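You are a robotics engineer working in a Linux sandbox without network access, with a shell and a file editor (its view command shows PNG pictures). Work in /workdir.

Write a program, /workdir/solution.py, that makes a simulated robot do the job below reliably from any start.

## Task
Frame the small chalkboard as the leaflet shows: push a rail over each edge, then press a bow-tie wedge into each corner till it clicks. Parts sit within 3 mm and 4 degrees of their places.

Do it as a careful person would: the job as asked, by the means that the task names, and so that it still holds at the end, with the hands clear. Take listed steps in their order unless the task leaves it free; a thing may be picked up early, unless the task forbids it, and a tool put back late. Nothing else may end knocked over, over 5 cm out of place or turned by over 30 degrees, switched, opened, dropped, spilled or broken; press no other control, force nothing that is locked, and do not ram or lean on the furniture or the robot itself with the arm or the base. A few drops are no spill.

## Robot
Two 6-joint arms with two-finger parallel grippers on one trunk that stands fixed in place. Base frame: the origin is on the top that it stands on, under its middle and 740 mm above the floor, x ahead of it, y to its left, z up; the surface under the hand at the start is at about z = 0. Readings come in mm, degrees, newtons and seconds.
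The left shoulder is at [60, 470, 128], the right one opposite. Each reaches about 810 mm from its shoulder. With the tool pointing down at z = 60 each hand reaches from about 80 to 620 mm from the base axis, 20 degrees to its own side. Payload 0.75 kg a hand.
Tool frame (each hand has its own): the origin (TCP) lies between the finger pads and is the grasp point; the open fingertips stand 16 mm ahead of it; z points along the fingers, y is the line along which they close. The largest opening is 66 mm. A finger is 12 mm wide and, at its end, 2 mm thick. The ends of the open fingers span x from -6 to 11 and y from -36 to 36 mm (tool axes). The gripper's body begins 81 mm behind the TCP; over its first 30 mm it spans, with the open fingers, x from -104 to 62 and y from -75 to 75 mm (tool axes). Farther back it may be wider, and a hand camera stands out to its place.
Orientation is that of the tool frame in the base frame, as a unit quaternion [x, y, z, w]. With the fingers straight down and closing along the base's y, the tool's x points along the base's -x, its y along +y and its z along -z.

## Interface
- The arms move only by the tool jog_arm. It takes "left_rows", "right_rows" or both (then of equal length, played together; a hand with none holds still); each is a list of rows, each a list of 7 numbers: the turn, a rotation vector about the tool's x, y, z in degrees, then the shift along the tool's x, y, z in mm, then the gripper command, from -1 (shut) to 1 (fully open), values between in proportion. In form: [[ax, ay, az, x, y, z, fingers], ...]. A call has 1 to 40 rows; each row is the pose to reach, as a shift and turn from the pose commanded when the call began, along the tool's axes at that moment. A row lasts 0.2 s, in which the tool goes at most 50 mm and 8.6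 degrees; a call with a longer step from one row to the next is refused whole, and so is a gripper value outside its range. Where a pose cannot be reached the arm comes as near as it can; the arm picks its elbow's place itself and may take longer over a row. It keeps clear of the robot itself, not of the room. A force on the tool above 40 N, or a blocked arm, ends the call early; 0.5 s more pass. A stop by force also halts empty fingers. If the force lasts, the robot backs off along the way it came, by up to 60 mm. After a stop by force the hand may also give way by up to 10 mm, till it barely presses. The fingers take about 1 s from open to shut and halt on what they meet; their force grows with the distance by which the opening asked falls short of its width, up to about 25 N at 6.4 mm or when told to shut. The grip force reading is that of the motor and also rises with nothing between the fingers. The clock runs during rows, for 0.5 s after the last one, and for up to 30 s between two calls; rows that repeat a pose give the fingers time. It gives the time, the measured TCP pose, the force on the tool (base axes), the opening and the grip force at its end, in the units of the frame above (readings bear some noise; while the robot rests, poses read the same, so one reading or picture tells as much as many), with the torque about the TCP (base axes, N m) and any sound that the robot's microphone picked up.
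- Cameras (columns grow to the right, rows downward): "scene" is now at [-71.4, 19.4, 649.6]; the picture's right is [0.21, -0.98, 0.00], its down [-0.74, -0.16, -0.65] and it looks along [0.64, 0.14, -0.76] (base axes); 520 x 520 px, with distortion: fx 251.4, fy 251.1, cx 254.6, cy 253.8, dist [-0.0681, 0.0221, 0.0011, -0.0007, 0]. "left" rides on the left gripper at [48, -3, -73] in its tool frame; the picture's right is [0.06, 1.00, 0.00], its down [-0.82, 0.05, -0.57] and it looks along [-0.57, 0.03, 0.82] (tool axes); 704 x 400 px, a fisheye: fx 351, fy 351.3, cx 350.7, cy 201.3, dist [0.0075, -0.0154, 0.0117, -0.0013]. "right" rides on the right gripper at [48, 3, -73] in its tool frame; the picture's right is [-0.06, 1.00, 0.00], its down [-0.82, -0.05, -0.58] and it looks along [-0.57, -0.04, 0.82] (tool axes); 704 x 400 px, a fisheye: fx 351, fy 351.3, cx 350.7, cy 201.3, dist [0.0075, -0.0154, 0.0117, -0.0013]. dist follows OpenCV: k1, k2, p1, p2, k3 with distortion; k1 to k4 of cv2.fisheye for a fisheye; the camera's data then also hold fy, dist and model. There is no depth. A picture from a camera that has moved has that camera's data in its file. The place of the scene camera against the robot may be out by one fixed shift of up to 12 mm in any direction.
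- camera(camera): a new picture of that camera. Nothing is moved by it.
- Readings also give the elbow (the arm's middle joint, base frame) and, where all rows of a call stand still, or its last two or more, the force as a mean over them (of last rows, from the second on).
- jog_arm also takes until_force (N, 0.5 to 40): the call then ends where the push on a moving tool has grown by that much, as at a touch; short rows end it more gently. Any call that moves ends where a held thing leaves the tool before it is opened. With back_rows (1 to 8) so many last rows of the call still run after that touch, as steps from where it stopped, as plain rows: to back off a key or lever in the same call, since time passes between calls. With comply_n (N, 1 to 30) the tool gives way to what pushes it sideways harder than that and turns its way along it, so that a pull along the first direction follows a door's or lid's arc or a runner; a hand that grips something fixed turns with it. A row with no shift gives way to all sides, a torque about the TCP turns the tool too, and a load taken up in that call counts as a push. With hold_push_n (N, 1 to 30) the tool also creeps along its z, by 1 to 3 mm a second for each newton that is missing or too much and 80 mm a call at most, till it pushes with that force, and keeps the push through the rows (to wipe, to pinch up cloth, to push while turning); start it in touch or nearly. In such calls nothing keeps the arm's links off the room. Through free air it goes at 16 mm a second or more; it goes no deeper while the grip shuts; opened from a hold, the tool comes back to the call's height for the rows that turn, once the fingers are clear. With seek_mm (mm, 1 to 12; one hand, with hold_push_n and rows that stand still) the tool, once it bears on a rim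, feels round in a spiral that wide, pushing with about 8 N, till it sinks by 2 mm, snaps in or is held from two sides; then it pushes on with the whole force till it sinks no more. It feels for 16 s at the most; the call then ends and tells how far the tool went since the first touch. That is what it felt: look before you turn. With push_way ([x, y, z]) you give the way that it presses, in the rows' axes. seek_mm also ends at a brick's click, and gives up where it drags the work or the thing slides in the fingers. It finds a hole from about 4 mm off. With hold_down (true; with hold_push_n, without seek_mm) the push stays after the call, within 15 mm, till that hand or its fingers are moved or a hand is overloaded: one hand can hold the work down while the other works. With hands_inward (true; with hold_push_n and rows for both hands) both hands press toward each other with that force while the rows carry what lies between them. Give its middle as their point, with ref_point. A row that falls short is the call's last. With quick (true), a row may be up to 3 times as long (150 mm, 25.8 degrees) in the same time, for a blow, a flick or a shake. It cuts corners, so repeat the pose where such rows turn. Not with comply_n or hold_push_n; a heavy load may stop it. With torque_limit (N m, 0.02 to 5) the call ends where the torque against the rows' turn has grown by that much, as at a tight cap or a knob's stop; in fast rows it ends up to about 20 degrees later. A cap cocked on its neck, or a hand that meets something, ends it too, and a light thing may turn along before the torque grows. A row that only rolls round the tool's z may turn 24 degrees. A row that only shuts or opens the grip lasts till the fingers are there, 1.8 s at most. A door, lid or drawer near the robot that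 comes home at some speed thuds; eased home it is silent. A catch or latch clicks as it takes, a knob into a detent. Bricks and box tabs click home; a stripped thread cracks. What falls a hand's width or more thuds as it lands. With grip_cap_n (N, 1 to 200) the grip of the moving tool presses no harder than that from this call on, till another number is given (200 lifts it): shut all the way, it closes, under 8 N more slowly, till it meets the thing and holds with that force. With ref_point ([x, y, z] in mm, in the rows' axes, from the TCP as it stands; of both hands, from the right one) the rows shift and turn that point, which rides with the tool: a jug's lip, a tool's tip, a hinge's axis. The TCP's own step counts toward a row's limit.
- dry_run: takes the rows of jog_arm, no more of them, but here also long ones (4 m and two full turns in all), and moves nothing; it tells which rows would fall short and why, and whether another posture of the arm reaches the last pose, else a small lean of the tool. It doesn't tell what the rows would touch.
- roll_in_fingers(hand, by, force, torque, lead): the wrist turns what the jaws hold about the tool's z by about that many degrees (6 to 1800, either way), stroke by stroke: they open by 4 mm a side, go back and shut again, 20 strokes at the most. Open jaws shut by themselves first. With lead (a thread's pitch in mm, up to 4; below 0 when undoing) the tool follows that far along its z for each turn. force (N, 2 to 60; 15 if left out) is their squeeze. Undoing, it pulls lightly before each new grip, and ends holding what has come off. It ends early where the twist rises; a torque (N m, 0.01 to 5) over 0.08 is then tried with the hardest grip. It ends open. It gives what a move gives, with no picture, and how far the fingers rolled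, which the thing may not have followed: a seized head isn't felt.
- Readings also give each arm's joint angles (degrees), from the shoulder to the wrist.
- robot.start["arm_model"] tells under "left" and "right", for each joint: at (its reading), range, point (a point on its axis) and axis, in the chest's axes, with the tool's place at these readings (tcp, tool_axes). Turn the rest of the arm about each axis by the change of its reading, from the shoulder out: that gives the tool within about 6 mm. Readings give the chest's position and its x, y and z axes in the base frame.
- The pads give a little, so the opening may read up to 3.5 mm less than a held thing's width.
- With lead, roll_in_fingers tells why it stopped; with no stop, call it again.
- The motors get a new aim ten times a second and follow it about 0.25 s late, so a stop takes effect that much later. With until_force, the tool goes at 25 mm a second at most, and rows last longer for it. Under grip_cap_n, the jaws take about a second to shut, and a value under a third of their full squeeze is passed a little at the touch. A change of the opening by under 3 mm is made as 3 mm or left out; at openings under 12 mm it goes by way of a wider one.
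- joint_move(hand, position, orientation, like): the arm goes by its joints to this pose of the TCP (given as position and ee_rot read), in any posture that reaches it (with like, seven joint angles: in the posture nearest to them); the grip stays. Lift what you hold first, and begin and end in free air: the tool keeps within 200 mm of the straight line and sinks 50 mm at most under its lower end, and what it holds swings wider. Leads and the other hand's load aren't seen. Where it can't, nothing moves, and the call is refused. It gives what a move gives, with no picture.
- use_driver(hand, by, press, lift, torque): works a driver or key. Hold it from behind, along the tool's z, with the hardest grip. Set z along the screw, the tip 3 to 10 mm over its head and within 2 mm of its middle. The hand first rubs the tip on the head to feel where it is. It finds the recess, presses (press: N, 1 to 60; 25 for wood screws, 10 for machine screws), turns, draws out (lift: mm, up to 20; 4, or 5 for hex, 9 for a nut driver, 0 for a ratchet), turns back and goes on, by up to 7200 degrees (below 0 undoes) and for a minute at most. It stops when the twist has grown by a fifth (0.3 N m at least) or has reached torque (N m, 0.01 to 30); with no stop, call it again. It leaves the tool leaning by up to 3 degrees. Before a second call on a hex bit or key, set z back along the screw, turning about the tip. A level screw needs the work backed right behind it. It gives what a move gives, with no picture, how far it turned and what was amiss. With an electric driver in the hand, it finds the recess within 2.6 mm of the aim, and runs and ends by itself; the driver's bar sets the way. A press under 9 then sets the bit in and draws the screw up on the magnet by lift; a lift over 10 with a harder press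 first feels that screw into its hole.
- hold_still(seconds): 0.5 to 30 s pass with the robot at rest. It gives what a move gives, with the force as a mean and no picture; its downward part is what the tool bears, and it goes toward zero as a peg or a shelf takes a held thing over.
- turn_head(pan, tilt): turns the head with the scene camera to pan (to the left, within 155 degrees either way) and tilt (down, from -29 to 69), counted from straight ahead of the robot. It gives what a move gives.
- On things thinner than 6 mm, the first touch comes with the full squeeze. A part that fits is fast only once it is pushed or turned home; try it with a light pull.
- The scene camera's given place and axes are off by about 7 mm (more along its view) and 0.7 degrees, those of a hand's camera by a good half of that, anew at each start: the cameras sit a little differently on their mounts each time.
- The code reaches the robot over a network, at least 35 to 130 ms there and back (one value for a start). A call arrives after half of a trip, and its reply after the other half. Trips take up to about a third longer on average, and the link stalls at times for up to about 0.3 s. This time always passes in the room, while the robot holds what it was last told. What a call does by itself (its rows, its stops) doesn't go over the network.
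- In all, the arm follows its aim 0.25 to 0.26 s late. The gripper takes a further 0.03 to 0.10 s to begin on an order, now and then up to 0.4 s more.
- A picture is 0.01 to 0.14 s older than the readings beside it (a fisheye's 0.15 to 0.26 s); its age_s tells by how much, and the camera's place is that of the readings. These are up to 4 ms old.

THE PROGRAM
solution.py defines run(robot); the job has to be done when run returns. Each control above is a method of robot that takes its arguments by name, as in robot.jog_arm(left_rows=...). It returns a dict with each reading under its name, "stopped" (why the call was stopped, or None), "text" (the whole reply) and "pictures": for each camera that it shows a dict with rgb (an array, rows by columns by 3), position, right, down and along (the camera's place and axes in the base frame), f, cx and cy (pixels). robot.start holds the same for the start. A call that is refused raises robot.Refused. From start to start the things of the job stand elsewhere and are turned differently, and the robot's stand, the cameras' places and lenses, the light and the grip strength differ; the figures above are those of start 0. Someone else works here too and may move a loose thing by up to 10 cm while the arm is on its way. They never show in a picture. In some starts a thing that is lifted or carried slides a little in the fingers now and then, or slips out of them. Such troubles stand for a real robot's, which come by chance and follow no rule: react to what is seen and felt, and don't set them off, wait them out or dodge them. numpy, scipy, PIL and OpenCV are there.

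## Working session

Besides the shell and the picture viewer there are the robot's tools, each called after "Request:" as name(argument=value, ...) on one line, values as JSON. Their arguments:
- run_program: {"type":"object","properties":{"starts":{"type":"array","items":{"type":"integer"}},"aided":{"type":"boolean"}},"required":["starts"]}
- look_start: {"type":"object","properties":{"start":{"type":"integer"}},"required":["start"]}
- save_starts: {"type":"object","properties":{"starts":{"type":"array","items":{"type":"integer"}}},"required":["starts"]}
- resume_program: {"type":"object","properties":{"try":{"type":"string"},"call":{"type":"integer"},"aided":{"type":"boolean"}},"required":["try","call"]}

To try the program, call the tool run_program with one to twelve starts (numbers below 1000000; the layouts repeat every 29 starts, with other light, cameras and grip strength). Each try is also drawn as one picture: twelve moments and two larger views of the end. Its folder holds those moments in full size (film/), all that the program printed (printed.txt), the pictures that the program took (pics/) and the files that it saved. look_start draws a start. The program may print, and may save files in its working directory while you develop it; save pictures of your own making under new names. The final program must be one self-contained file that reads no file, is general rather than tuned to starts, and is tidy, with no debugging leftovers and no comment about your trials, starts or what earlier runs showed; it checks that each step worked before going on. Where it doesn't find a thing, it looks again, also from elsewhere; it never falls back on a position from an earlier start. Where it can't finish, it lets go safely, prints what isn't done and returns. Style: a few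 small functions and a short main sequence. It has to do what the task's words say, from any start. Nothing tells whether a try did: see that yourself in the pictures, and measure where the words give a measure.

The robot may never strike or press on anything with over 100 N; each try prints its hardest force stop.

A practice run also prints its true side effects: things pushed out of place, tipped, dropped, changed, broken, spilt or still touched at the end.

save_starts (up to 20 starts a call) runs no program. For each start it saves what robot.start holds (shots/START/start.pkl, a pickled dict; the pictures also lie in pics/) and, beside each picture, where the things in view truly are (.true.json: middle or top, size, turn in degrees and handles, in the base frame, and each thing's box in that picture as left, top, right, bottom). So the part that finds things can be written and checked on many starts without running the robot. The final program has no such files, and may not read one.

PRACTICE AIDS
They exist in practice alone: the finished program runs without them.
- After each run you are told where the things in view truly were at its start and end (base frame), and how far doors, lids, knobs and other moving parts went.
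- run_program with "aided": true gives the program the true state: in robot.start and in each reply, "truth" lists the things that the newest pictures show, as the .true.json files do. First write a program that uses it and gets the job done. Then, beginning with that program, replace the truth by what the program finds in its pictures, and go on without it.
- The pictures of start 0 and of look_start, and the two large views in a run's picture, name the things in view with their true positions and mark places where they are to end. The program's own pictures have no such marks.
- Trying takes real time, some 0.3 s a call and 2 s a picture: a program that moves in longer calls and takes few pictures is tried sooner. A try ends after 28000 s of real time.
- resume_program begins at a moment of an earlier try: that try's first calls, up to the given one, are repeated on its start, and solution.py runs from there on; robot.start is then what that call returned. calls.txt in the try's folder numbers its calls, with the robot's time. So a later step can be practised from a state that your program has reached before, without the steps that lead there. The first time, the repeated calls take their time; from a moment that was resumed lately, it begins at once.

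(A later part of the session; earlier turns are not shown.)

```bash
cd /workdir; cat src/e_arm.py src/f_finding.py
```

```text
# ---------------------------------------------------------------- arms

def short_steps(poses):
    """The poses after the first, with more put in where a step is too long for one row."""
    for (p0, R0), (p1, R1) in zip(poses, poses[1:]):
        spin = rotvec(R1 @ R0.T)
        n = int(max(norm(p1 - p0) / 48, norm(spin) / 8.3)) + 1
        yield from ((p0 + (p1 - p0) * k, turn(spin * k) @ R0) for k in np.arange(1, n + 1) / n)


class Arm(Eye):
    """An arm with its camera. Poses are true ones: the readings plus the calibrated errors."""

    def __init__(self, world, name):
        self.world, self.robot, self.name = world, world.robot, name
        self.side = 1 if name == 'left' else -1
        self.base = on_mat(SHOULDER * [1, self.side, 1])
        # Errors of the six joints, of the shoulder's place, and of the camera's place and axes.
        self.slot = world.add([2.5] * 6 + [3.0] * 2 + [3.0, 3.0, 7.0] + [0.5] * 3)
        self.grip, self.holding, self.calibrated = 1.0, False, False
        self.read(self.robot.start)
        self.command = self.reading
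        picture = Picture(self.robot.start['pictures'][name])
        p, R = self.reading
        self.mount = np.array([47.6, -2.9 * self.side, -73.1]), R.T @ picture.R

    def read(self, reply):
        self.reply = reply
        self.reading = (np.array(reply[self.name + '_position'], float),
                        Rotation.from_quat(reply[self.name + '_ee_rot']).as_matrix())
        self.q = inverse(self.side, *self.reading)
        self.width = reply[self.name + '_gripper_width']
        self.force = np.array(reply[self.name + '_ft_force'], float)
        self.world.clicks += 'snap' in reply.get('text', '')

    def pose_at(self, q, x=None):
        errors = (self.world.x if x is None else x)[self.slot]
        p, R = forward(self.side, q + errors[:6])
        return p + on_mat(errors[6:]), R

    def pose(self, x=None):
        return self.pose_at(self.q, x)

    def joints(self, p, R):
        """The joint readings at which the tool is truly at this pose."""
        errors = self.world.x[self.slot]
        return inverse(self.side, p - on_mat(errors[6:]), R) - errors[:6]

    def camera_in_hand(self, x=None):
        errors = (self.world.x if x is None else x)[self.slot]
        t, M = self.mount
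        return t + M @ errors[8:11], M @ turn(errors[11:])

    def camera(self, x=None):
        (p, R), (t, M) = self.pose(x), self.camera_in_hand(x)
        return p + R @ t, R @ M

    def picture(self, data=None):
        """A picture from the hand with the fingers masked."""
        picture = Picture(data or self.robot.camera(camera=self.name)['pictures'][self.name])
        picture.p, picture.R = self.camera()
        t, M = self.camera_in_hand()
        for sign in (-1, 1):
            h = self.width / 2
            root = [(x, sign * (h + y), z) for x, y, z in
                    [(18, 27, -30), (22, 60, -42), (10, 150, -50), (-40, 150, -50), (-30, 7, -50), (-20, 9, -70)]]
            picture.hide((np.array(finger_tip(sign, self.width) + root) - t) @ M, 4)
        return picture

    def find_fingers(self, pictures):
        """Calibrates the camera's place on the hand by the open fingertips."""
        world = self.world
        picture = Picture({**pictures[0], 'rgb': np.max([data['rgb'] for data in pictures], 0)})

        def placed(x):
            t, M = self.camera_in_hand(x)
            return [(FINGERS, M.T, M.T @ (x[-3:] - t))]

        x, cov, share, _ = fit(picture, placed, np.append(world.x, np.zeros(3)),
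                               block_diag(world.cov, 0.1 * np.eye(3)), 36)
        if share > 0.4:
            world.x, world.cov = x[:-3], cov[:-3, :-3]
        return share > 0.4

    @staticmethod
    def friction(q):
        """How far each joint rests from its command after rising and after falling angles."""
        lever = (ry(q[1]) @ UPPER_ARM)[0] / FOREARM
        return np.array([[-0.1, -0.7 + 0.7 * lever, -0.48, -0.15, -0.22, -0.18],
                         [0.1, 0.9 + 1.3 * lever, 0.44, 0.15, 0.3, 0.22]])

    def rows(self, poses):
        """Rows for a series of poses. Past half a turn, the rotation vector keeps its direction."""
        (p0, R0), spin, rows = self.command, np.zeros(3), []
        for p, R in poses:
            short = rotvec(R0.T @ R)
            spin = min(short, short * (1 - 360 / (norm(short) + 1e-9)), key=lambda vector: norm(vector - spin))
            rows.append([*spin.tolist(), *(R0.T @ (p - p0)).tolist(), self.grip])
        return rows

    @property
    def aim(self):
        return inverse(self.side, *self.command)

    def send(self, aims, **options):
        """Commands joint angles as they are; tells whether the arm went through all of them."""
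        poses = list(short_steps([self.command] + [forward(self.side, aim) for aim in aims]))
        for k in range(0, len(poses), 40):
            self.read(self.robot.jog_arm(**{self.name + '_rows': self.rows(poses[k:k + 40])}, **options))
            if self.reply['stopped'] or 'out of reach' in self.reply['text']:
                self.command = self.reading
                if 'left the tool' in self.reply['text']:
                    self.holding = False
                    raise Trouble('a part slipped out of the fingers')
                return False
            self.command = poses[k:k + 40][-1]
        return True

    def path(self, goals, step):
        """Joint readings along straight lines through the goals (p, R)."""
        p0, q0, path = self.pose()[0], self.q, []
        for p, R in goals:
            q1 = self.joints(p, R)
            n = int(max(norm(p - p0) / step, abs(q1 - q0).max() * 5 / step)) + 1
            path += [self.joints(p0 + (p - p0) * k, self.pose_at(q0 + (q1 - q0) * k)[1])
                     for k in np.arange(1, n + 1) / n]
            p0, q0 = p, q1
        return path

    def at_ease(self, q):
        """The command under which the joints stay at q with nothing pulling on them."""
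        return q - self.friction(q).mean(0)

    def move(self, *goals, step=25.0, until_force=None):
        """Goes through the goals with each joint's friction allowed for.

        A move in free air ends at ease, and its miss corrects what is taken to be the robot's command."""
        start = last = self.q
        lag, aims = self.q - self.aim, []
        for q in self.path(goals, step):
            needed = np.where(q > last, *self.friction(q))
            moves = abs(q - last) > 0.05 + 0.1 * abs(needed - lag)
            lag, last = np.where(moves, needed, lag), np.where(moves, q, last)
            aims.append(last - lag)
        if until_force:
            self.send(aims + aims[-1:], until_force=until_force)
        elif self.send(aims + 3 * aims[-1:] + [self.at_ease(last)]):
            self.command = forward(self.side, self.aim + 0.4 * np.clip(self.q - last, -1, 1) * (last != start))

    def reach(self, p, R, within):
        """Goes to a pose in free air, and corrects what it misses by unless it has come down on something."""
        for _ in range(4):
            self.move((p, R), step=10)
            miss = self.pose()[0] - p
            if norm(miss * [1, 1, 0.4]) < within:
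                return
            if self.reply['stopped'] or miss[2] > 5 and self.force[2] > 12:
                break
        raise Trouble(f'the {self.name} hand does not get where it is to go')

    def place(self, point, turns=0):
        """Where a point of the hand is, or would be after some turns of the joints."""
        p, R = self.pose_at(self.q + turns)
        return p + R @ point

    def line_up(self, point, target, within):
        """Turns the wrist till bowing the shoulder would take a point of the hand through a target.

        The joints stick in short moves, so each correction takes a run-up and ends at ease."""
        joints = np.eye(6)[[1, 3, 4]]
        for _ in range(10):
            rates = np.array([self.place(point, 0.1 * joint) - self.place(point) for joint in joints]) / 0.1
            turns = np.linalg.solve(rates.T, target - self.place(point))
            off = (abs(turns) * norm(rates) > within) * [0, 1, 1]
            if not off.any():
                return
            aim = self.aim + 0.7 * (turns * off) @ joints
            self.send([aim + k * off @ joints for k in (-1.3, -1.3, -1.3, -0.5, 0.25, 0.25, 0.25, 0.25, 0, 0)])

    def nudge(self, point, shift):
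        """Moves a point of the hand by (x, y, yaw) with the wrist alone, which is finer than the whole arm."""
        def pose(turns=0):
            return np.append(self.place(point, turns)[:2], bearing(self.pose_at(self.q + turns)[1][:, 1]))

        wrist, goal = np.eye(6)[3:], pose() + shift
        rates = np.array([wrap(pose(0.1 * joint) - pose()) for joint in wrist]) / 0.1
        for _ in range(3):
            lead = (self.aim - self.q)[3:]
            turns = np.clip(lead + 0.7 * np.linalg.solve(rates.T, wrap(goal - pose())), -1.5, 1.5) - lead
            self.send(3 * [self.aim + turns @ wrist])

    def poise(self):
        """Sets the shoulder's command so that the hand is just about to sink."""
        self.send([self.aim + np.eye(6)[1] * (self.q - self.aim - self.friction(self.q)[0])])

    def bow(self, step, count):
        """Lowers the hand by the shoulder alone, on a line that friction cannot bend. Yields after each step."""
        self.poise()
        for _ in range(count):
            yield
            if not self.send(3 * [self.aim + step * np.eye(6)[1]]):
                break
        yield

    def stir(self):
        """Circles the wrist a little, so that what bears on a slope slides down it."""
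        self.send([self.aim + min(k, 2, 16 - k) / 4 * np.array([0, 0, 0, 0.9 * np.cos(a), np.sin(a), 0])
                   for k, a in enumerate(np.arange(17) * np.pi / 4)])

    def ease(self):
        self.send(2 * [self.at_ease(self.q)])

    def open_to(self, width):
        self.grip = float(width / 33 - 1)
        self.send(4 * [self.aim])
        self.holding = self.width > width + 5

    def effort(self, p, R):
        """How awkward a pose is: inf out of reach, high near obstacles and near the arm's limits."""
        q = self.joints(p, R)
        if not (q[1] < 67 and 35 < q[2] < 173 and 12 < q[4] < 122 and abs(q[3]) < 85 and abs(q[5]) < 170):
            return np.inf
        points = np.vstack([HAND_POINTS, self.load.points()]) if self.load else HAND_POINTS
        points = p + points @ R.T
        beside_base = norm((points - self.base)[:, :2]) - 80
        crowding = np.maximum(0, 18 - np.minimum(self.world.room.clearance(points), beside_base))
        too_low = np.maximum(0, 38 - np.delete(points[:, 2], np.flatnonzero(HAND_POINTS[:, 2] > -50)))
        return (crowding**2).sum() / 18 + too_low.sum() + 0.3 * max(0, 55 - q[2])

    def can_reach(self, p, R):
        """Asks the robot whether the arm would stay clear of itself at a pose, with a little to spare."""
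        spare = 8 * rz(bearing(self.base - p))[:, 0]
        rows = self.rows([forward(self.side, q) for q in self.path([(p + spare, R)], 400)])
        return f'row {len(rows)}' not in self.robot.dry_run(**{self.name + '_rows': rows})['text']

    def route(self, p, R):
        """Goals that lead to a pose, by way of open space where the hand or its load needs room to turn."""
        p0, R0 = self.pose()
        unavoidable = min(max(self.effort(p0, R0), self.effort(p, R)), 20)

        def goals(stops):
            return list(zip([*stops, p], (R0, R0, R, R)))

        def rated(stops):
            efforts = np.minimum([self.effort(*self.pose_at(q)) for q in self.path(goals(stops), 45)], 999)
            return efforts.sum() + 0.3 * len(efforts), efforts.max() < unavoidable + 3, stops

        open_space, rng = np.array([230.0, 200.0 * self.side, max(p0[2], p[2])]), np.random.default_rng(0)
        best = min((rated(np.array([p0, p0 + k * (open_space - p0), p + j * (open_space - p)]))
                    for k in (0, 0.3, 0.7) for j in (0, 0.3, 0.7)), key=lambda option: option[0])
        for _ in range(300):
            if best[1]:
                break
            stops = best[2] + rng.normal(size=3) * [45, 45, 25] * (rng.random((3, 1)) < 0.6)
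            stops[:, 2] = stops[:, 2].clip(min(p0[2], p[2]))
            best = min(best, rated(stops), key=lambda option: option[0])
        return goals(best[2])

    def travel(self, p, R):
        self.move(*self.route(p, R))
        if norm(self.pose()[0] - p) > 20:
            raise Trouble(f'the {self.name} arm did not get where it was to go')

    def park(self):
        p, R = self.pose()
        goal = np.array([250.0, 480.0, 290.0] if self.side > 0 else [240.0, -380.0, 260.0])
        if self.q[2] < 30:
            # On a straight path, an elbow that is nearly stretched may bend the wrong way.
            posture = np.insert(inverse(self.side, goal, DOWN), 2, 0).tolist()
            self.read(self.robot.joint_move(hand=self.name, position=goal.tolist(), orientation=[0, 1, 0, 0],
                                            like=posture))
            self.command = self.reading if self.reply['stopped'] else (goal, DOWN)
        elif norm(p - goal) > 30:
            drawn_back = p - 0.1 * on_mat(p - self.base)
            self.move((on_mat(p, max(p[2], 55)), R), (on_mat(drawn_back, max(p[2], 170)), R), (goal, DOWN))


# ---------------------------------------------------------------- finding the parts

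def tool_axes(yaw, lean):
    """Fingers down and leaning away from the camera's side, which faces the direction yaw."""
    return rz(yaw) @ ry(-lean) @ DOWN


def view(arm, target, yaw, lean, distance):
    """A picture of a point from some distance, or None if the arm cannot get there."""
    R = tool_axes(yaw, lean)
    p = target - R @ (distance * ry(-22) @ UP + arm.mount[0])
    if arm.effort(p, R) < 10 and arm.can_reach(p, R):
        arm.travel(p, R)
        return arm.picture()


def facing(arm, point):
    return bearing(point - arm.base)


def calibrate(arm):
    """Finds the arm's errors from its fingertips and from several views of the board."""
    world, good = arm.world, 0
    arm.open_to(66)
    if not arm.find_fingers([world.robot.start['pictures'][arm.name], arm.picture().data]):
        raise Trouble(f'the {arm.name} camera does not show the fingers')
    if arm is world.left:
        views = [(0, 0, 270), (-50, 0, 230), (-110, 0, 230), (-160, 0, 240), (-60, 15, 230), (50, -10, 230)]
    else:
        ahead = facing(arm, world.board.pose)
        views = [(ahead + side, lean, distance) for side, lean, distance in [
            (0, 30, 380), (-28, 35, 430), (-28, 25, 330), (0, 10, 300), (28, 25, 330), (28, 35, 430)]]
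    for yaw, lean, distance in views:
        picture = view(arm, on_mat(world.board.pose, 10), yaw, lean, distance)
        if picture:
            _, pose = next(search(picture, BOARD, world.board.pose, 80, cell=3))
            good += arm.measure(picture, 24, offset=(pose - world.board.pose)[:2])
    if good < 2:
        raise Trouble(f'the {arm.name} camera does not find the board')
    arm.calibrated = True


def use(arm):
    """Gets an arm ready for work, with the other one out of its way."""
    (arm.world.right if arm is arm.world.left else arm.world.left).park()
    if not arm.calibrated:
        calibrate(arm)
    return arm


def find_board(world):
    world.right.park()
    world.left.park()
    for pan, tilt in HEAD_VIEWS:
        picture = world.head.picture(pan, tilt)
        score, pose = next(search(picture, BOARD, np.array([330, 150]), 400, cell=3))
        if score > 0.6:
            world.board = Part(world, BOARD, [*pose[:2], wrap(pose[2], 90)])
            world.head.measure(picture, 4)
            world.room = Room(picture, [world.board])
            use(world.left)
            return
    raise Trouble('the board was not found')


def pictures_of_mat(world):
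    """Pictures from the head and then, for as long as more are asked for, from the hands."""
    for pan, tilt in HEAD_VIEWS:
        yield world.head.picture(pan, tilt)
    for arm, x, y in [(world.left, 350, 100), (world.left, 450, 400), (world.left, 250, 350), (world.left, 320, 600),
                      (world.left, 170, 100), (world.right, 250, -180), (world.right, 470, -170)]:
        target = np.array([x, y, 0.0])
        yield view(use(arm), target, facing(arm, target), 0, 300)


def follow_board(world, picture):
    """Notices if the board has been moved; its rails then count as loose."""
    before = world.board.pose
    score, pose = next(search(picture, BOARD, before, 130, cell=3))
    pose[2] = before[2] + wrap(pose[2] - before[2], 90)
    # A rail hides an edge, which makes the board seem to lie farther from it.
    railed = any(part.shape is RAIL and norm((part.pose - before)[:2]) < 115 for part in world.parts)
    if score > 0.55 and misfit(world.board, pose) > (20 if railed else 11):
        for part in [*world.wedges.values(), world.board]:
            part.put(shifted(pose, *relative(part.pose, before)), 6)
        world.rails = {}
        world.head.measure(picture, 4)
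        raise Trouble('the board has been moved')


def survey(world):
    """Finds all the loose parts anew. A rail that lies at an edge of the board counts as that edge's."""
    world.right.park()
    world.left.park()
    pictures = filter(None, pictures_of_mat(world))
    overview = next(pictures)
    follow_board(world, overview)
    earlier = world.loose()
    world.parts = [part for part in world.parts if part not in earlier]
    for picture in itertools.chain([overview], pictures):
        for shape, least in (RAIL, 0.55), (WEDGE, 0.15):
            missing = 4 - sum(part.shape is shape for part in world.parts)
            matches = search(picture, shape, np.array([330, 170]), 520, world.parts + world.phantoms, cell=3)
            for _, pose in itertools.islice(itertools.takewhile(lambda m: m[0] > least, matches), missing):
                same = [part for part in earlier if part.shape is shape and norm((part.pose - pose)[:2]) < 8]
                if same:
                    world.parts.append(same[0])
                else:
                    Part(world, shape, pose)
        if picture is overview:
            world.room = Room(picture, world.parts)
        if len(world.parts) == 9:
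            break
    else:
        world.phantoms = []
        raise Trouble('not all parts were found')
    for edge, rail in itertools.product(EDGES, world.loose(RAIL)):
        if norm(relative(rail.pose, world.home(edge, STANDOFF / 2)) * [0.35, 1, 1.6]) < STANDOFF:
            world.rails.setdefault(edge, rail)


def stud_seen(picture, R, t):
    """Whether the top of a wedge with these axes and this middle bears the brass stud."""
    spot = t + 7 * R[:, 2] + np.dstack([grid_around((0, 0), 3, 0.5), np.zeros((13, 13))]) @ picture.R.T
    return np.nan_to_num(sample(picture.maps['wood'], picture.pixels((spot - picture.p) @ picture.R))).mean() > 0.05


def look(arm, part):
    """Measures a part from close by; tells whether it lies as it was thought to."""
    def upright():
        return arm.measure(picture, 10, part) and (
            part.shape is RAIL or stud_seen(picture, np.eye(3), on_mat(part.pose, part.z) + WEDGE.middle))

    world, picture, before = arm.world, arm.picture(), part.pose
    if not upright():
        spin = 12 if part.shape is RAIL else 90
        score, pose = next(search(picture, part.shape, before, 24, world.others(part),
                                  (before[2] - spin, before[2] + spin + 1), 1.5))
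        for along in relative(before, pose)[0], 0, -10, 10:
            part.put(shifted(pose, along, 0), 3)
            if score > 0 and upright():
                break
        else:
            part.put(before, 3)
            world.rails = {edge: rail for edge, rail in world.rails.items() if rail is not part}
            if part.missed:
                world.stray = part
            part.missed = True
            raise Trouble('a part is not where it was')
    part.missed = False
    if part is world.stray:
        world.stray = None
    return norm((part.pose - before)[:2]) < 8 and abs(wrap(part.pose[2] - before[2])) < 12
```

```bash
cd /workdir; cat src/g_handling.py src/h_fallen.py
```

```text
# ---------------------------------------------------------------- handling a part

def hold_at(yaw, lean, height):
    """The tool's pose in a part's frame with the fingertips at a height."""
    M = tool_axes(yaw, lean)
    pad = UP * (height - 3 * M[2, 2] + 5 * abs(M[2, 0]))
    return pad - M @ (TIP - 3 * UP), M


def holds(yaws, height, dislike=0):
    """Holds at several leans, and how little each is liked."""
    return [(hold_at(yaw, lean, height), dislike + 0.2 * abs(lean))
            for yaw in yaws for lean in (0, 10, -10, 20, -20, 30, -30)]


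HOLDS = {RAIL: holds((0, 180), 5), WEDGE: holds((90, 270), 4.5)}
PINCHES = holds((0, 180), 4, 3) + holds((45, 135, 225, 315), 4, 6)
WIDTH = {RAIL: 36, WEDGE: 28}
OPENING = {RAIL: 43, WEDGE: 38}


def tool_pose(pose, hold, z):
    """Where the tool is when it holds a part whose underside is at height z."""
    return on_mat(pose, z) + rz(pose[2]) @ hold[0], rz(pose[2]) @ hold[1]


def hover(p, R):
    return p + 15 * UP - 35 * R[:, 2], R


class Load:
    """A part between the fingers."""

    def __init__(self, arm, part, axes, origin):
        self.arm, self.part, self.taken_at, self.origin = arm, part, arm.pose(), origin
        self.play, self.rocking = 0.8, 1.0
        p, R = arm.pose()
        self.R, self.t = R.T @ axes, R.T @ (origin - p)

    def hold(self):
        return -self.R.T @ self.t, self.R.T

    def pose(self):
        p, R = self.arm.pose()
        return np.append((p + R @ self.t)[:2], bearing((R @ self.R)[:, 0]))

    def points(self):
        return self.part.shape.points[::12] @ self.R.T + self.t

    def slid(self, x):
        return turn(x[3:]) @ self.R, TIP + turn(x[3:]) @ (self.t - TIP) + x[:3]

    def seen(self, x=np.zeros(6)):
        (R, t), (eye, M) = self.slid(x), self.arm.camera_in_hand()
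        return self.part.shape, M.T @ R, M.T @ (t - eye)

    def measure(self, picture):
        """Finds how the part sits now: square between the fingers, where it can slide downward and rock."""
        middle, gripped = self.part.shape.middle, self.R[:, abs(self.R[1]).argmax()]
        centre = (self.t + self.R @ middle) * [1, 0, 1]
        self.R = turn(np.degrees(np.cross(gripped, [0, np.sign(gripped[1]), 0]))) @ self.R
        self.t = centre - self.R @ middle
        down = -self.arm.pose()[1][2]
        leeway = block_diag(np.diag([self.play, 0.25, self.play])**2 + np.outer(down, down) / self.play,
                            np.diag([0.3, self.rocking, 0.3])**2)
        stayed, sank = (fit(picture, lambda x: [self.seen(x)], np.append(slide * down, np.zeros(3)), leeway, 16)
                        for slide in (0, 4))
        x, _, share, _ = sank if sank[2] > stayed[2] + 0.12 else stayed
        if share < 0.4:
            raise Trouble('a part slipped in the fingers')
        self.play, self.rocking = 0.2 if share > 0.7 else 0.8, 1.0
        self.R, self.t = self.slid(x)
        if (self.points() - TIP)[:, 2].min() > -3.5:
            raise Trouble('a part has slid to the fingertips')


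def strain(arm, p, R, opening, near):
    """How awkward it is to bring the opened fingers down to a pose between the parts near it."""
    cost = arm.effort(p, R)
    if cost == np.inf:
        return cost
    fingers = p + np.array([(x, sign * (opening / 2 + y), z) for x in (-4, 12) for sign in (-1, 1)
                            for y, z in ((2, 17), (5, 10), (10, 0))]) @ R.T
    return max(cost, arm.effort(*hover(p, R))) + sum(4 * max(0, 3 - other.distance(fingers).min()) for other in near)


def strain_at(arm, part, pose, hold, z):
    near = [other for other in arm.world.loose() if other is not part and other.distance(on_mat(pose)) < 50]
    return strain(arm, *tool_pose(pose, hold, z), OPENING[part.shape], near)


def picks(arms, part, choice):
    """(cost, arm, hold) of each way to pick a part up, best first. Holds like one that has failed cost more."""
    options = [(dislike + strain_at(arm, part, part.pose, hold, 0)
                + 15 * sum(norm(rotvec(hold[1] @ axes.T)) < 25 for axes in part.tried), arm, hold)
               for arm in arms for hold, dislike in choice]
    return sorted((option for option in options if option[0] < 150), key=lambda option: option[0])


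def ways(starts, part, goals, z):
    """(cost, arm, hold, goal) of each way to take a part from one of those picks to a goal at height z."""
    return [(cost + strain_at(arm, part, goal, hold, z), arm, hold, goal)
            for cost, arm, hold in starts for goal in goals]


def free_spots(world, part):
    """Poses on the mat, clear of the frame and of all else: first those before the left arm, or between the two."""
    places = grid_around((230, 20), 480, 32).reshape(-1, 2)
    wanted = (280, 380) if part.pose[1] > 330 else (210, 0)
    for place in sorted(places[places[:, 0] > 100], key=lambda place: norm(place - wanted)):
        for yaw in range(0, 360, 45 if part.shape is RAIL else 30):
            pose = np.append(place, yaw)
            points = part.points(pose)[::6] * [1, 1, 0] + 8 * UP
            if (not covered(points, BOARD, world.board.pose, 72).any() and world.room.clearance(points).min() > 30
                    and all(other.distance(points).min() > 25 for other in world.others(part))):
                yield pose


def detours(world, part, goals, z):
    """Ways to a free spot from which the left hand can take a part on to the goals. A long search settles for less."""
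    left, choice, found = world.left, HOLDS[part.shape], []
    starts = picks([left, world.right], part, choice + PINCHES * (part.shape is WEDGE))[:24]
    later = [dislike + min([strain_at(left, part, goal, hold, z) for goal in goals] or [0]) for hold, dislike in choice]
    for spot in free_spots(world, part) if starts else []:
        onward = min(cost + strain_at(left, part, spot, hold, 0) for cost, (hold, _) in zip(later, choice))
        if onward < min(later) + 15:
            found += [(cost + onward + 12, *way) for cost, *way in ways(starts, part, [spot], 0)]
        if found and min(way[0] for way in found) < starts[0][0] + min(later) + max(14, len(found) / 200):
            break
    return found


def easiest(options, part, z, limit):
    """The arm, hold and goal of the cheapest way that keeps the robot clear of itself, or None."""
    refused = []
    for cost, arm, hold, goal in sorted(options, key=lambda way: way[0]):
        if cost < limit and (arm, id(hold)) not in refused:
            if not use(arm).can_reach(*tool_pose(part.pose, hold, 0)):
                refused.append((arm, id(hold)))
            elif arm.can_reach(*tool_pose(goal, hold, z)):
                return arm, hold, goal


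def best_hold(arm, shape, pose, offset):
    """The least awkward hold, moved by an offset, on a part that stays where it is."""
    options = [((t + offset, M), dislike) for (t, M), dislike in HOLDS[shape]]
    for hold, _ in sorted(options, key=lambda o: strain(arm, *tool_pose(pose, o[0], 0), 0, []) + o[1]):
        if arm.effort(*tool_pose(pose, hold, 0)) < 150 and arm.can_reach(*tool_pose(pose, hold, 0)):
            return hold
    raise Trouble('the frame is out of reach')


def go_over(arm, part, hold, wider=0):
    """Brings the open hand over a part; tells whether that lies as it was thought to."""
    use(arm).travel(*hover(*tool_pose(part.pose, hold, 0)))
    arm.open_to(OPENING[part.shape] + wider)
    return look(arm, part)


def clasp(arm, width, slack=3):
    arm.open_to(0)
    if abs(arm.width - width + 1) > slack:
        raise Trouble('the fingers missed a part')


def grasp(arm, p, R, width, slack=3):
    arm.reach(p + 20 * UP, R, within=1.8)
    for _ in range(3):
        arm.move((p, R), step=5, until_force=18)
        if arm.reply['stopped'] or arm.pose()[0][2] < p[2] + 1.5:
            break
    if norm(arm.pose()[0] - p) > 4:
        raise Trouble('the fingers met something beside a part')
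    arm.ease()
    clasp(arm, width, slack)


def take(arm, part, axes, origin):
    """Lifts the part that the fingers have closed on. It counts as astray till it is seen to lie well again."""
    arm.load, arm.world.stray = Load(arm, part, axes, origin), part
    arm.world.parts = arm.world.others(part)
    lift(arm)


def lift(arm):
    p, R = arm.pose()
    arm.move((p + 15 * UP, R), hover(p, R), step=10)


def carry(arm, goal, z):
    """Brings what the hand holds over a goal and sees how it sits in the fingers."""
    arm.travel(*hover(*tool_pose(goal, arm.load.hold(), z)))
    picture = arm.picture()
    arm.load.measure(picture)
    return picture


def release(arm, z=0.0):
    """Opens the fingers and takes the hand up."""
    part = arm.load.part
    part.put(arm.load.pose(), 1.5)
    arm.open_to(arm.width + 6)
    part.z, arm.load = z, None
    arm.world.allow_shift(0.7)
    lift(arm)


def set_down(arm, p, R):
    arm.reach(p + 27 * UP, R, within=2)
    arm.move((p - UP, R), step=5, until_force=18)
    if arm.pose()[0][2] > p[2] + 8:
        raise Trouble('something is in the way of a part')
    release(arm)


def fetch(world, part, goals, z, arms):
    """Picks a part up for one of the goals, first moving it to a free spot if need be.

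    Gives the arm and the goal. Without goals the part is only moved out of the way."""
    for _ in range(8):
        direct = ways(picks(arms, part, HOLDS[part.shape]), part, goals, z)
        way = easiest(direct, part, z, 14) or easiest(direct + detours(world, part, goals, z), part, z, 150)
        if not way:
            raise Trouble('a part is out of reach')
        arm, hold, goal = way
        # A wedge may turn between fingers that do not take it by its ends.
        pinched = any(hold is pinch for pinch, _ in PINCHES)
        if not go_over(arm, part, hold, 6 * pinched):
            continue
        part.tried.append(hold[1])
        grasp(arm, *tool_pose(part.pose, hold, 0), *((23, 13) if pinched else (WIDTH[part.shape], 3)))
        part.tried = []
        take(arm, part, rz(part.pose[2]), on_mat(part.pose))
        if not pinched:
            arm.load.measure(arm.picture())
        if any(goal is final for final in goals):
            return arm, goal
        if pinched:
            arm.travel(*hover(*tool_pose(goal, hold, 0)))
        else:
            carry(arm, goal, 0)
        set_down(arm, *tool_pose(goal, arm.load.hold(), 0))
        look(arm, part)
        if not goals:
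            return None
    raise Trouble('a part could not be picked up')


# ---------------------------------------------------------------- parts that have fallen

def cover(shape, R, t, grid, views):
    """How much of its own colour, less all else, a shape with its middle at t covers in some views of the mat."""
    corners, cell, total = (shape.pieces - shape.middle) @ R.T + t, grid[0, 1, 0] - grid[0, 0, 0], 0
    for eye, colour in views:
        shadows = (eye + (corners - eye) * eye[2] / (eye[2] - corners[..., 2:]))[..., :2]
        mask = np.zeros(colour.shape, np.uint8)
        for shadow in np.int32((shadows - grid[0, 0]) * 16 / cell):
            cv2.fillConvexPoly(mask, cv2.convexHull(shadow), 1, shift=4)
        total += cv2.mean(colour, mask)[0] * cv2.countNonZero(mask) * cell**2
    return total / len(views)


def first_guesses(shape, pictures, centre):
    """Axes and middles of a shape lying on each of its faces where its colour shows near centre."""
    if shape is RAIL:
        _, pose = max((next(search(picture, RAIL, centre, 140)) for picture in pictures), key=lambda match: match[0])
        return [(rz(pose[2] + yaw) @ rx(roll), on_mat(pose, 14)) for yaw in (0, 180) for roll in (0, 90, -90)]
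    grid = grid_around(centre, 110, 2)
    blobs = {z: np.mean([cv2.blur(np.nan_to_num(picture.from_above(shape.material, grid, z)), (7, 7))
                         for picture in pictures], 0) for z in (8, 16, 24, 32)}
    z = max(blobs, key=lambda z: blobs[z].max())
    t = on_mat(grid.reshape(-1, 2)[blobs[z].argmax()], z)
    return [(rz(yaw) @ rest, t) for rest in (np.eye(3), rx(90), ry(90)) for yaw in range(0, 180, 30)]


def match_freely(shape, pictures, centre):
    """The axes and middle of a shape that may lie any way up near centre, or None."""
    size, rng = norm(shape.pieces).max(), np.random.default_rng(0)
    guesses = [(0, R, t) for R, t in first_guesses(shape, pictures, centre)]
    grid = grid_around(guesses[0][2], size + 45, 0.4 + size / 200)
    views = [(picture.p, np.nan_to_num(picture.from_above(shape.material, grid, 0) - 0.5)) for picture in pictures]
    for keep, steps, spread in (6, 120, 1), (3, 300, 0.5), (1, 600, 0.2):
        for k, (best, R, t) in enumerate(guesses):
            for _ in range(steps):
                step = spread * rng.standard_cauchy(6).clip(-6, 6) * (rng.random(6) < 0.4)
                guess = R @ turn(step[:3] * [6, 100 / size, 100 / size]), t + R @ (1.5 * step[3:])
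                score = cover(shape, *guess, grid, views)
                if score > best and guess[1][2] < 45:
                    best, (R, t) = score, guess
            guesses[k] = best, R, t
        guesses = sorted(guesses, key=lambda guess: -guess[0])[:keep]
    score, R, t = guesses[0]
    return (R, t) if score > 0.2 * cv2.contourArea(np.float32(shape.footprint)) else None


def pockets_seen(picture, R, t):
    """Whether the top of a rail with these axes and this middle has the pockets."""
    def placed(x):
        M = R @ turn(x[3:])
        return [(RAIL, picture.R.T @ M, picture.R.T @ (t + x[:3] - M @ RAIL.middle - picture.p))]

    return min(fit(picture, placed, np.zeros(6), np.diag([4, 4, 4, 15, 2, 2])**2, 16)[3]) > 0.38


def right_way_up(shape, pictures, R, t):
    """A part has the same outline when it is turned over; the marks on its top tell which way it lies."""
    def votes(M):
        marked = pockets_seen if shape is RAIL else stud_seen
        return sum(2 * marked(picture, M, t) - 1 for picture in pictures
                   if M[:, 2] @ (picture.p - t) > 0.3 * norm(picture.p - t))

    return max(R, R @ ry(180), key=lambda M: (votes(M), M[2, 2]))


def locate(arm, part):
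    """Looks from three sides for a part that has fallen near its last place; gives its axes and origin, or None."""
    world, target, pictures = arm.world, on_mat(part.pose, 15), []
    arm.open_to(66)
    for lean, side in itertools.product((8, 28), (0, 100, -100, 50, -50, 150, -150)):
        picture = view(arm, target, facing(arm, target) + side, lean, 210 if part.shape is WEDGE else 280)
        if picture:
            arm.measure(picture, 16)
            for other in world.parts:
                if other.shape is part.shape:
                    picture.hide((other.points() - picture.p) @ picture.R, 2)
            pictures.append(picture)
        if len(pictures) == 3:
            break
    found = len(pictures) > 1 and match_freely(part.shape, pictures, target)
    if found:
        R = right_way_up(part.shape, pictures, *found)
        return R, found[1] - R @ part.shape.middle


def grips(shape, R, origin):
    """Tool poses and widths for taking a part by its middle, however it lies."""
    widths = {1: 36, 2: 22} if shape is RAIL else {0: 28, 1: 13}
    for (axis, width), sign, lean in itertools.product(widths.items(), (1, -1), (0, 16, -16, 32, -32)):
        across = sign * R[:, axis]
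        if abs(across[2]) < 0.65:
            M = rz(bearing(across) - 90) @ rx(np.degrees(np.arcsin(across[2]))) @ tool_axes(0, lean)
            yield origin + R @ shape.middle - M @ (TIP - 2.5 * UP), M, width


def puts(arm, part, t, M, spots):
    """The best few (cost, tool pose) for laying a part down that is held at (t, M) in its own frame."""
    tilts = [about(angle) for about in (rx, ry) for angle in range(-180, 180, 5)]
    tilt = max(tilts, key=lambda tilt: ((tilt @ M)[2, 2] < -0.82, tilt[2, 2]))
    hold = tilt @ t - (part.shape.points @ tilt.T)[:, 2].min() * UP, tilt @ M
    left_over, options = np.degrees(np.arccos(tilt[2, 2])), []
    for spot in spots:
        put = tool_pose(spot, hold, 0)
        radial = abs(np.sin(np.radians(bearing(put[1][:, 1]) - facing(arm, spot))))
        options.append((arm.effort(*put) + 0.5 * left_over + 5 * radial * (left_over > 45), put))
    return sorted(options, key=lambda option: option[0])[:3]


def lay_flat(arm, part, axes, origin):
    """Takes a part that lies askew to a free spot, and rights it as far as the wrist can."""
    spots = list(itertools.islice((spot for spot in free_spots(arm.world, part)
                                   if arm.effort(on_mat(spot, 20), tool_axes(facing(arm, spot), 10)) < 20), 48))
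    options = [(cost + strain(arm, p, R, width + 9, arm.world.parts) + 3 * (width < 20), p, R, width, put)
               for p, R, width in grips(part.shape, axes, origin)
               for cost, put in puts(arm, part, axes.T @ (p - origin), axes.T @ R, spots)]
    for cost, p, R, width, put in sorted(options, key=lambda option: option[0]):
        if cost < 150 and arm.can_reach(p, R) and arm.can_reach(*put):
            arm.travel(*hover(p, R))
            arm.open_to(width + 11)
            grasp(arm, p, R, width)
            take(arm, part, axes, origin)
            arm.travel(*hover(*put))
            return set_down(arm, *put)
    raise Trouble('a fallen part is out of reach')


def recover(world):
    """Finds the part that is astray and lays it flat on the mat, unless it sits in a socket."""
    part = world.stray
    world.wedges = {corner: wedge for corner, wedge in world.wedges.items() if wedge is not part}
    for _ in range(6):
        world.parts, part.z = world.others(part), 0.0
        world.allow_shift(2)
        for arm in [world.left, world.right][::1 if part.pose[1] > -30 else -1]:
            found = locate(use(arm), part)
            if found:
                break
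        else:
            world.stray = None
            world.phantoms.append(part)
            return
        axes, origin = found
        pose = np.append((origin + axes @ part.shape.middle)[:2], bearing(axes[:, 0]))
        sockets = [c for c in world.rails if len(world.rails) == 4 and norm((pose - world.socket(c))[:2]) < 3.5]
        # A part with nothing to lean on cannot lie at a slant.
        alone = all(other.distance(part.points(pose)).min() > 5 for other in world.parts)
        flat = axes[2, 2] > 0.8 if alone else axes[2, 2] > 0.975 and origin[2] < (RAIL_TOP - 2 if sockets else 3.5)
        if flat and (sockets or not part.missed):
            part.put(pose, 3)
            part.z, world.stray = SOCKET_FLOOR * bool(sockets), None
            world.wedges.update({corner: part for corner in sockets})
            return
        lay_flat(arm, part, axes, origin)
        part.missed = False
    raise Trouble('a fallen part could not be laid flat')
```

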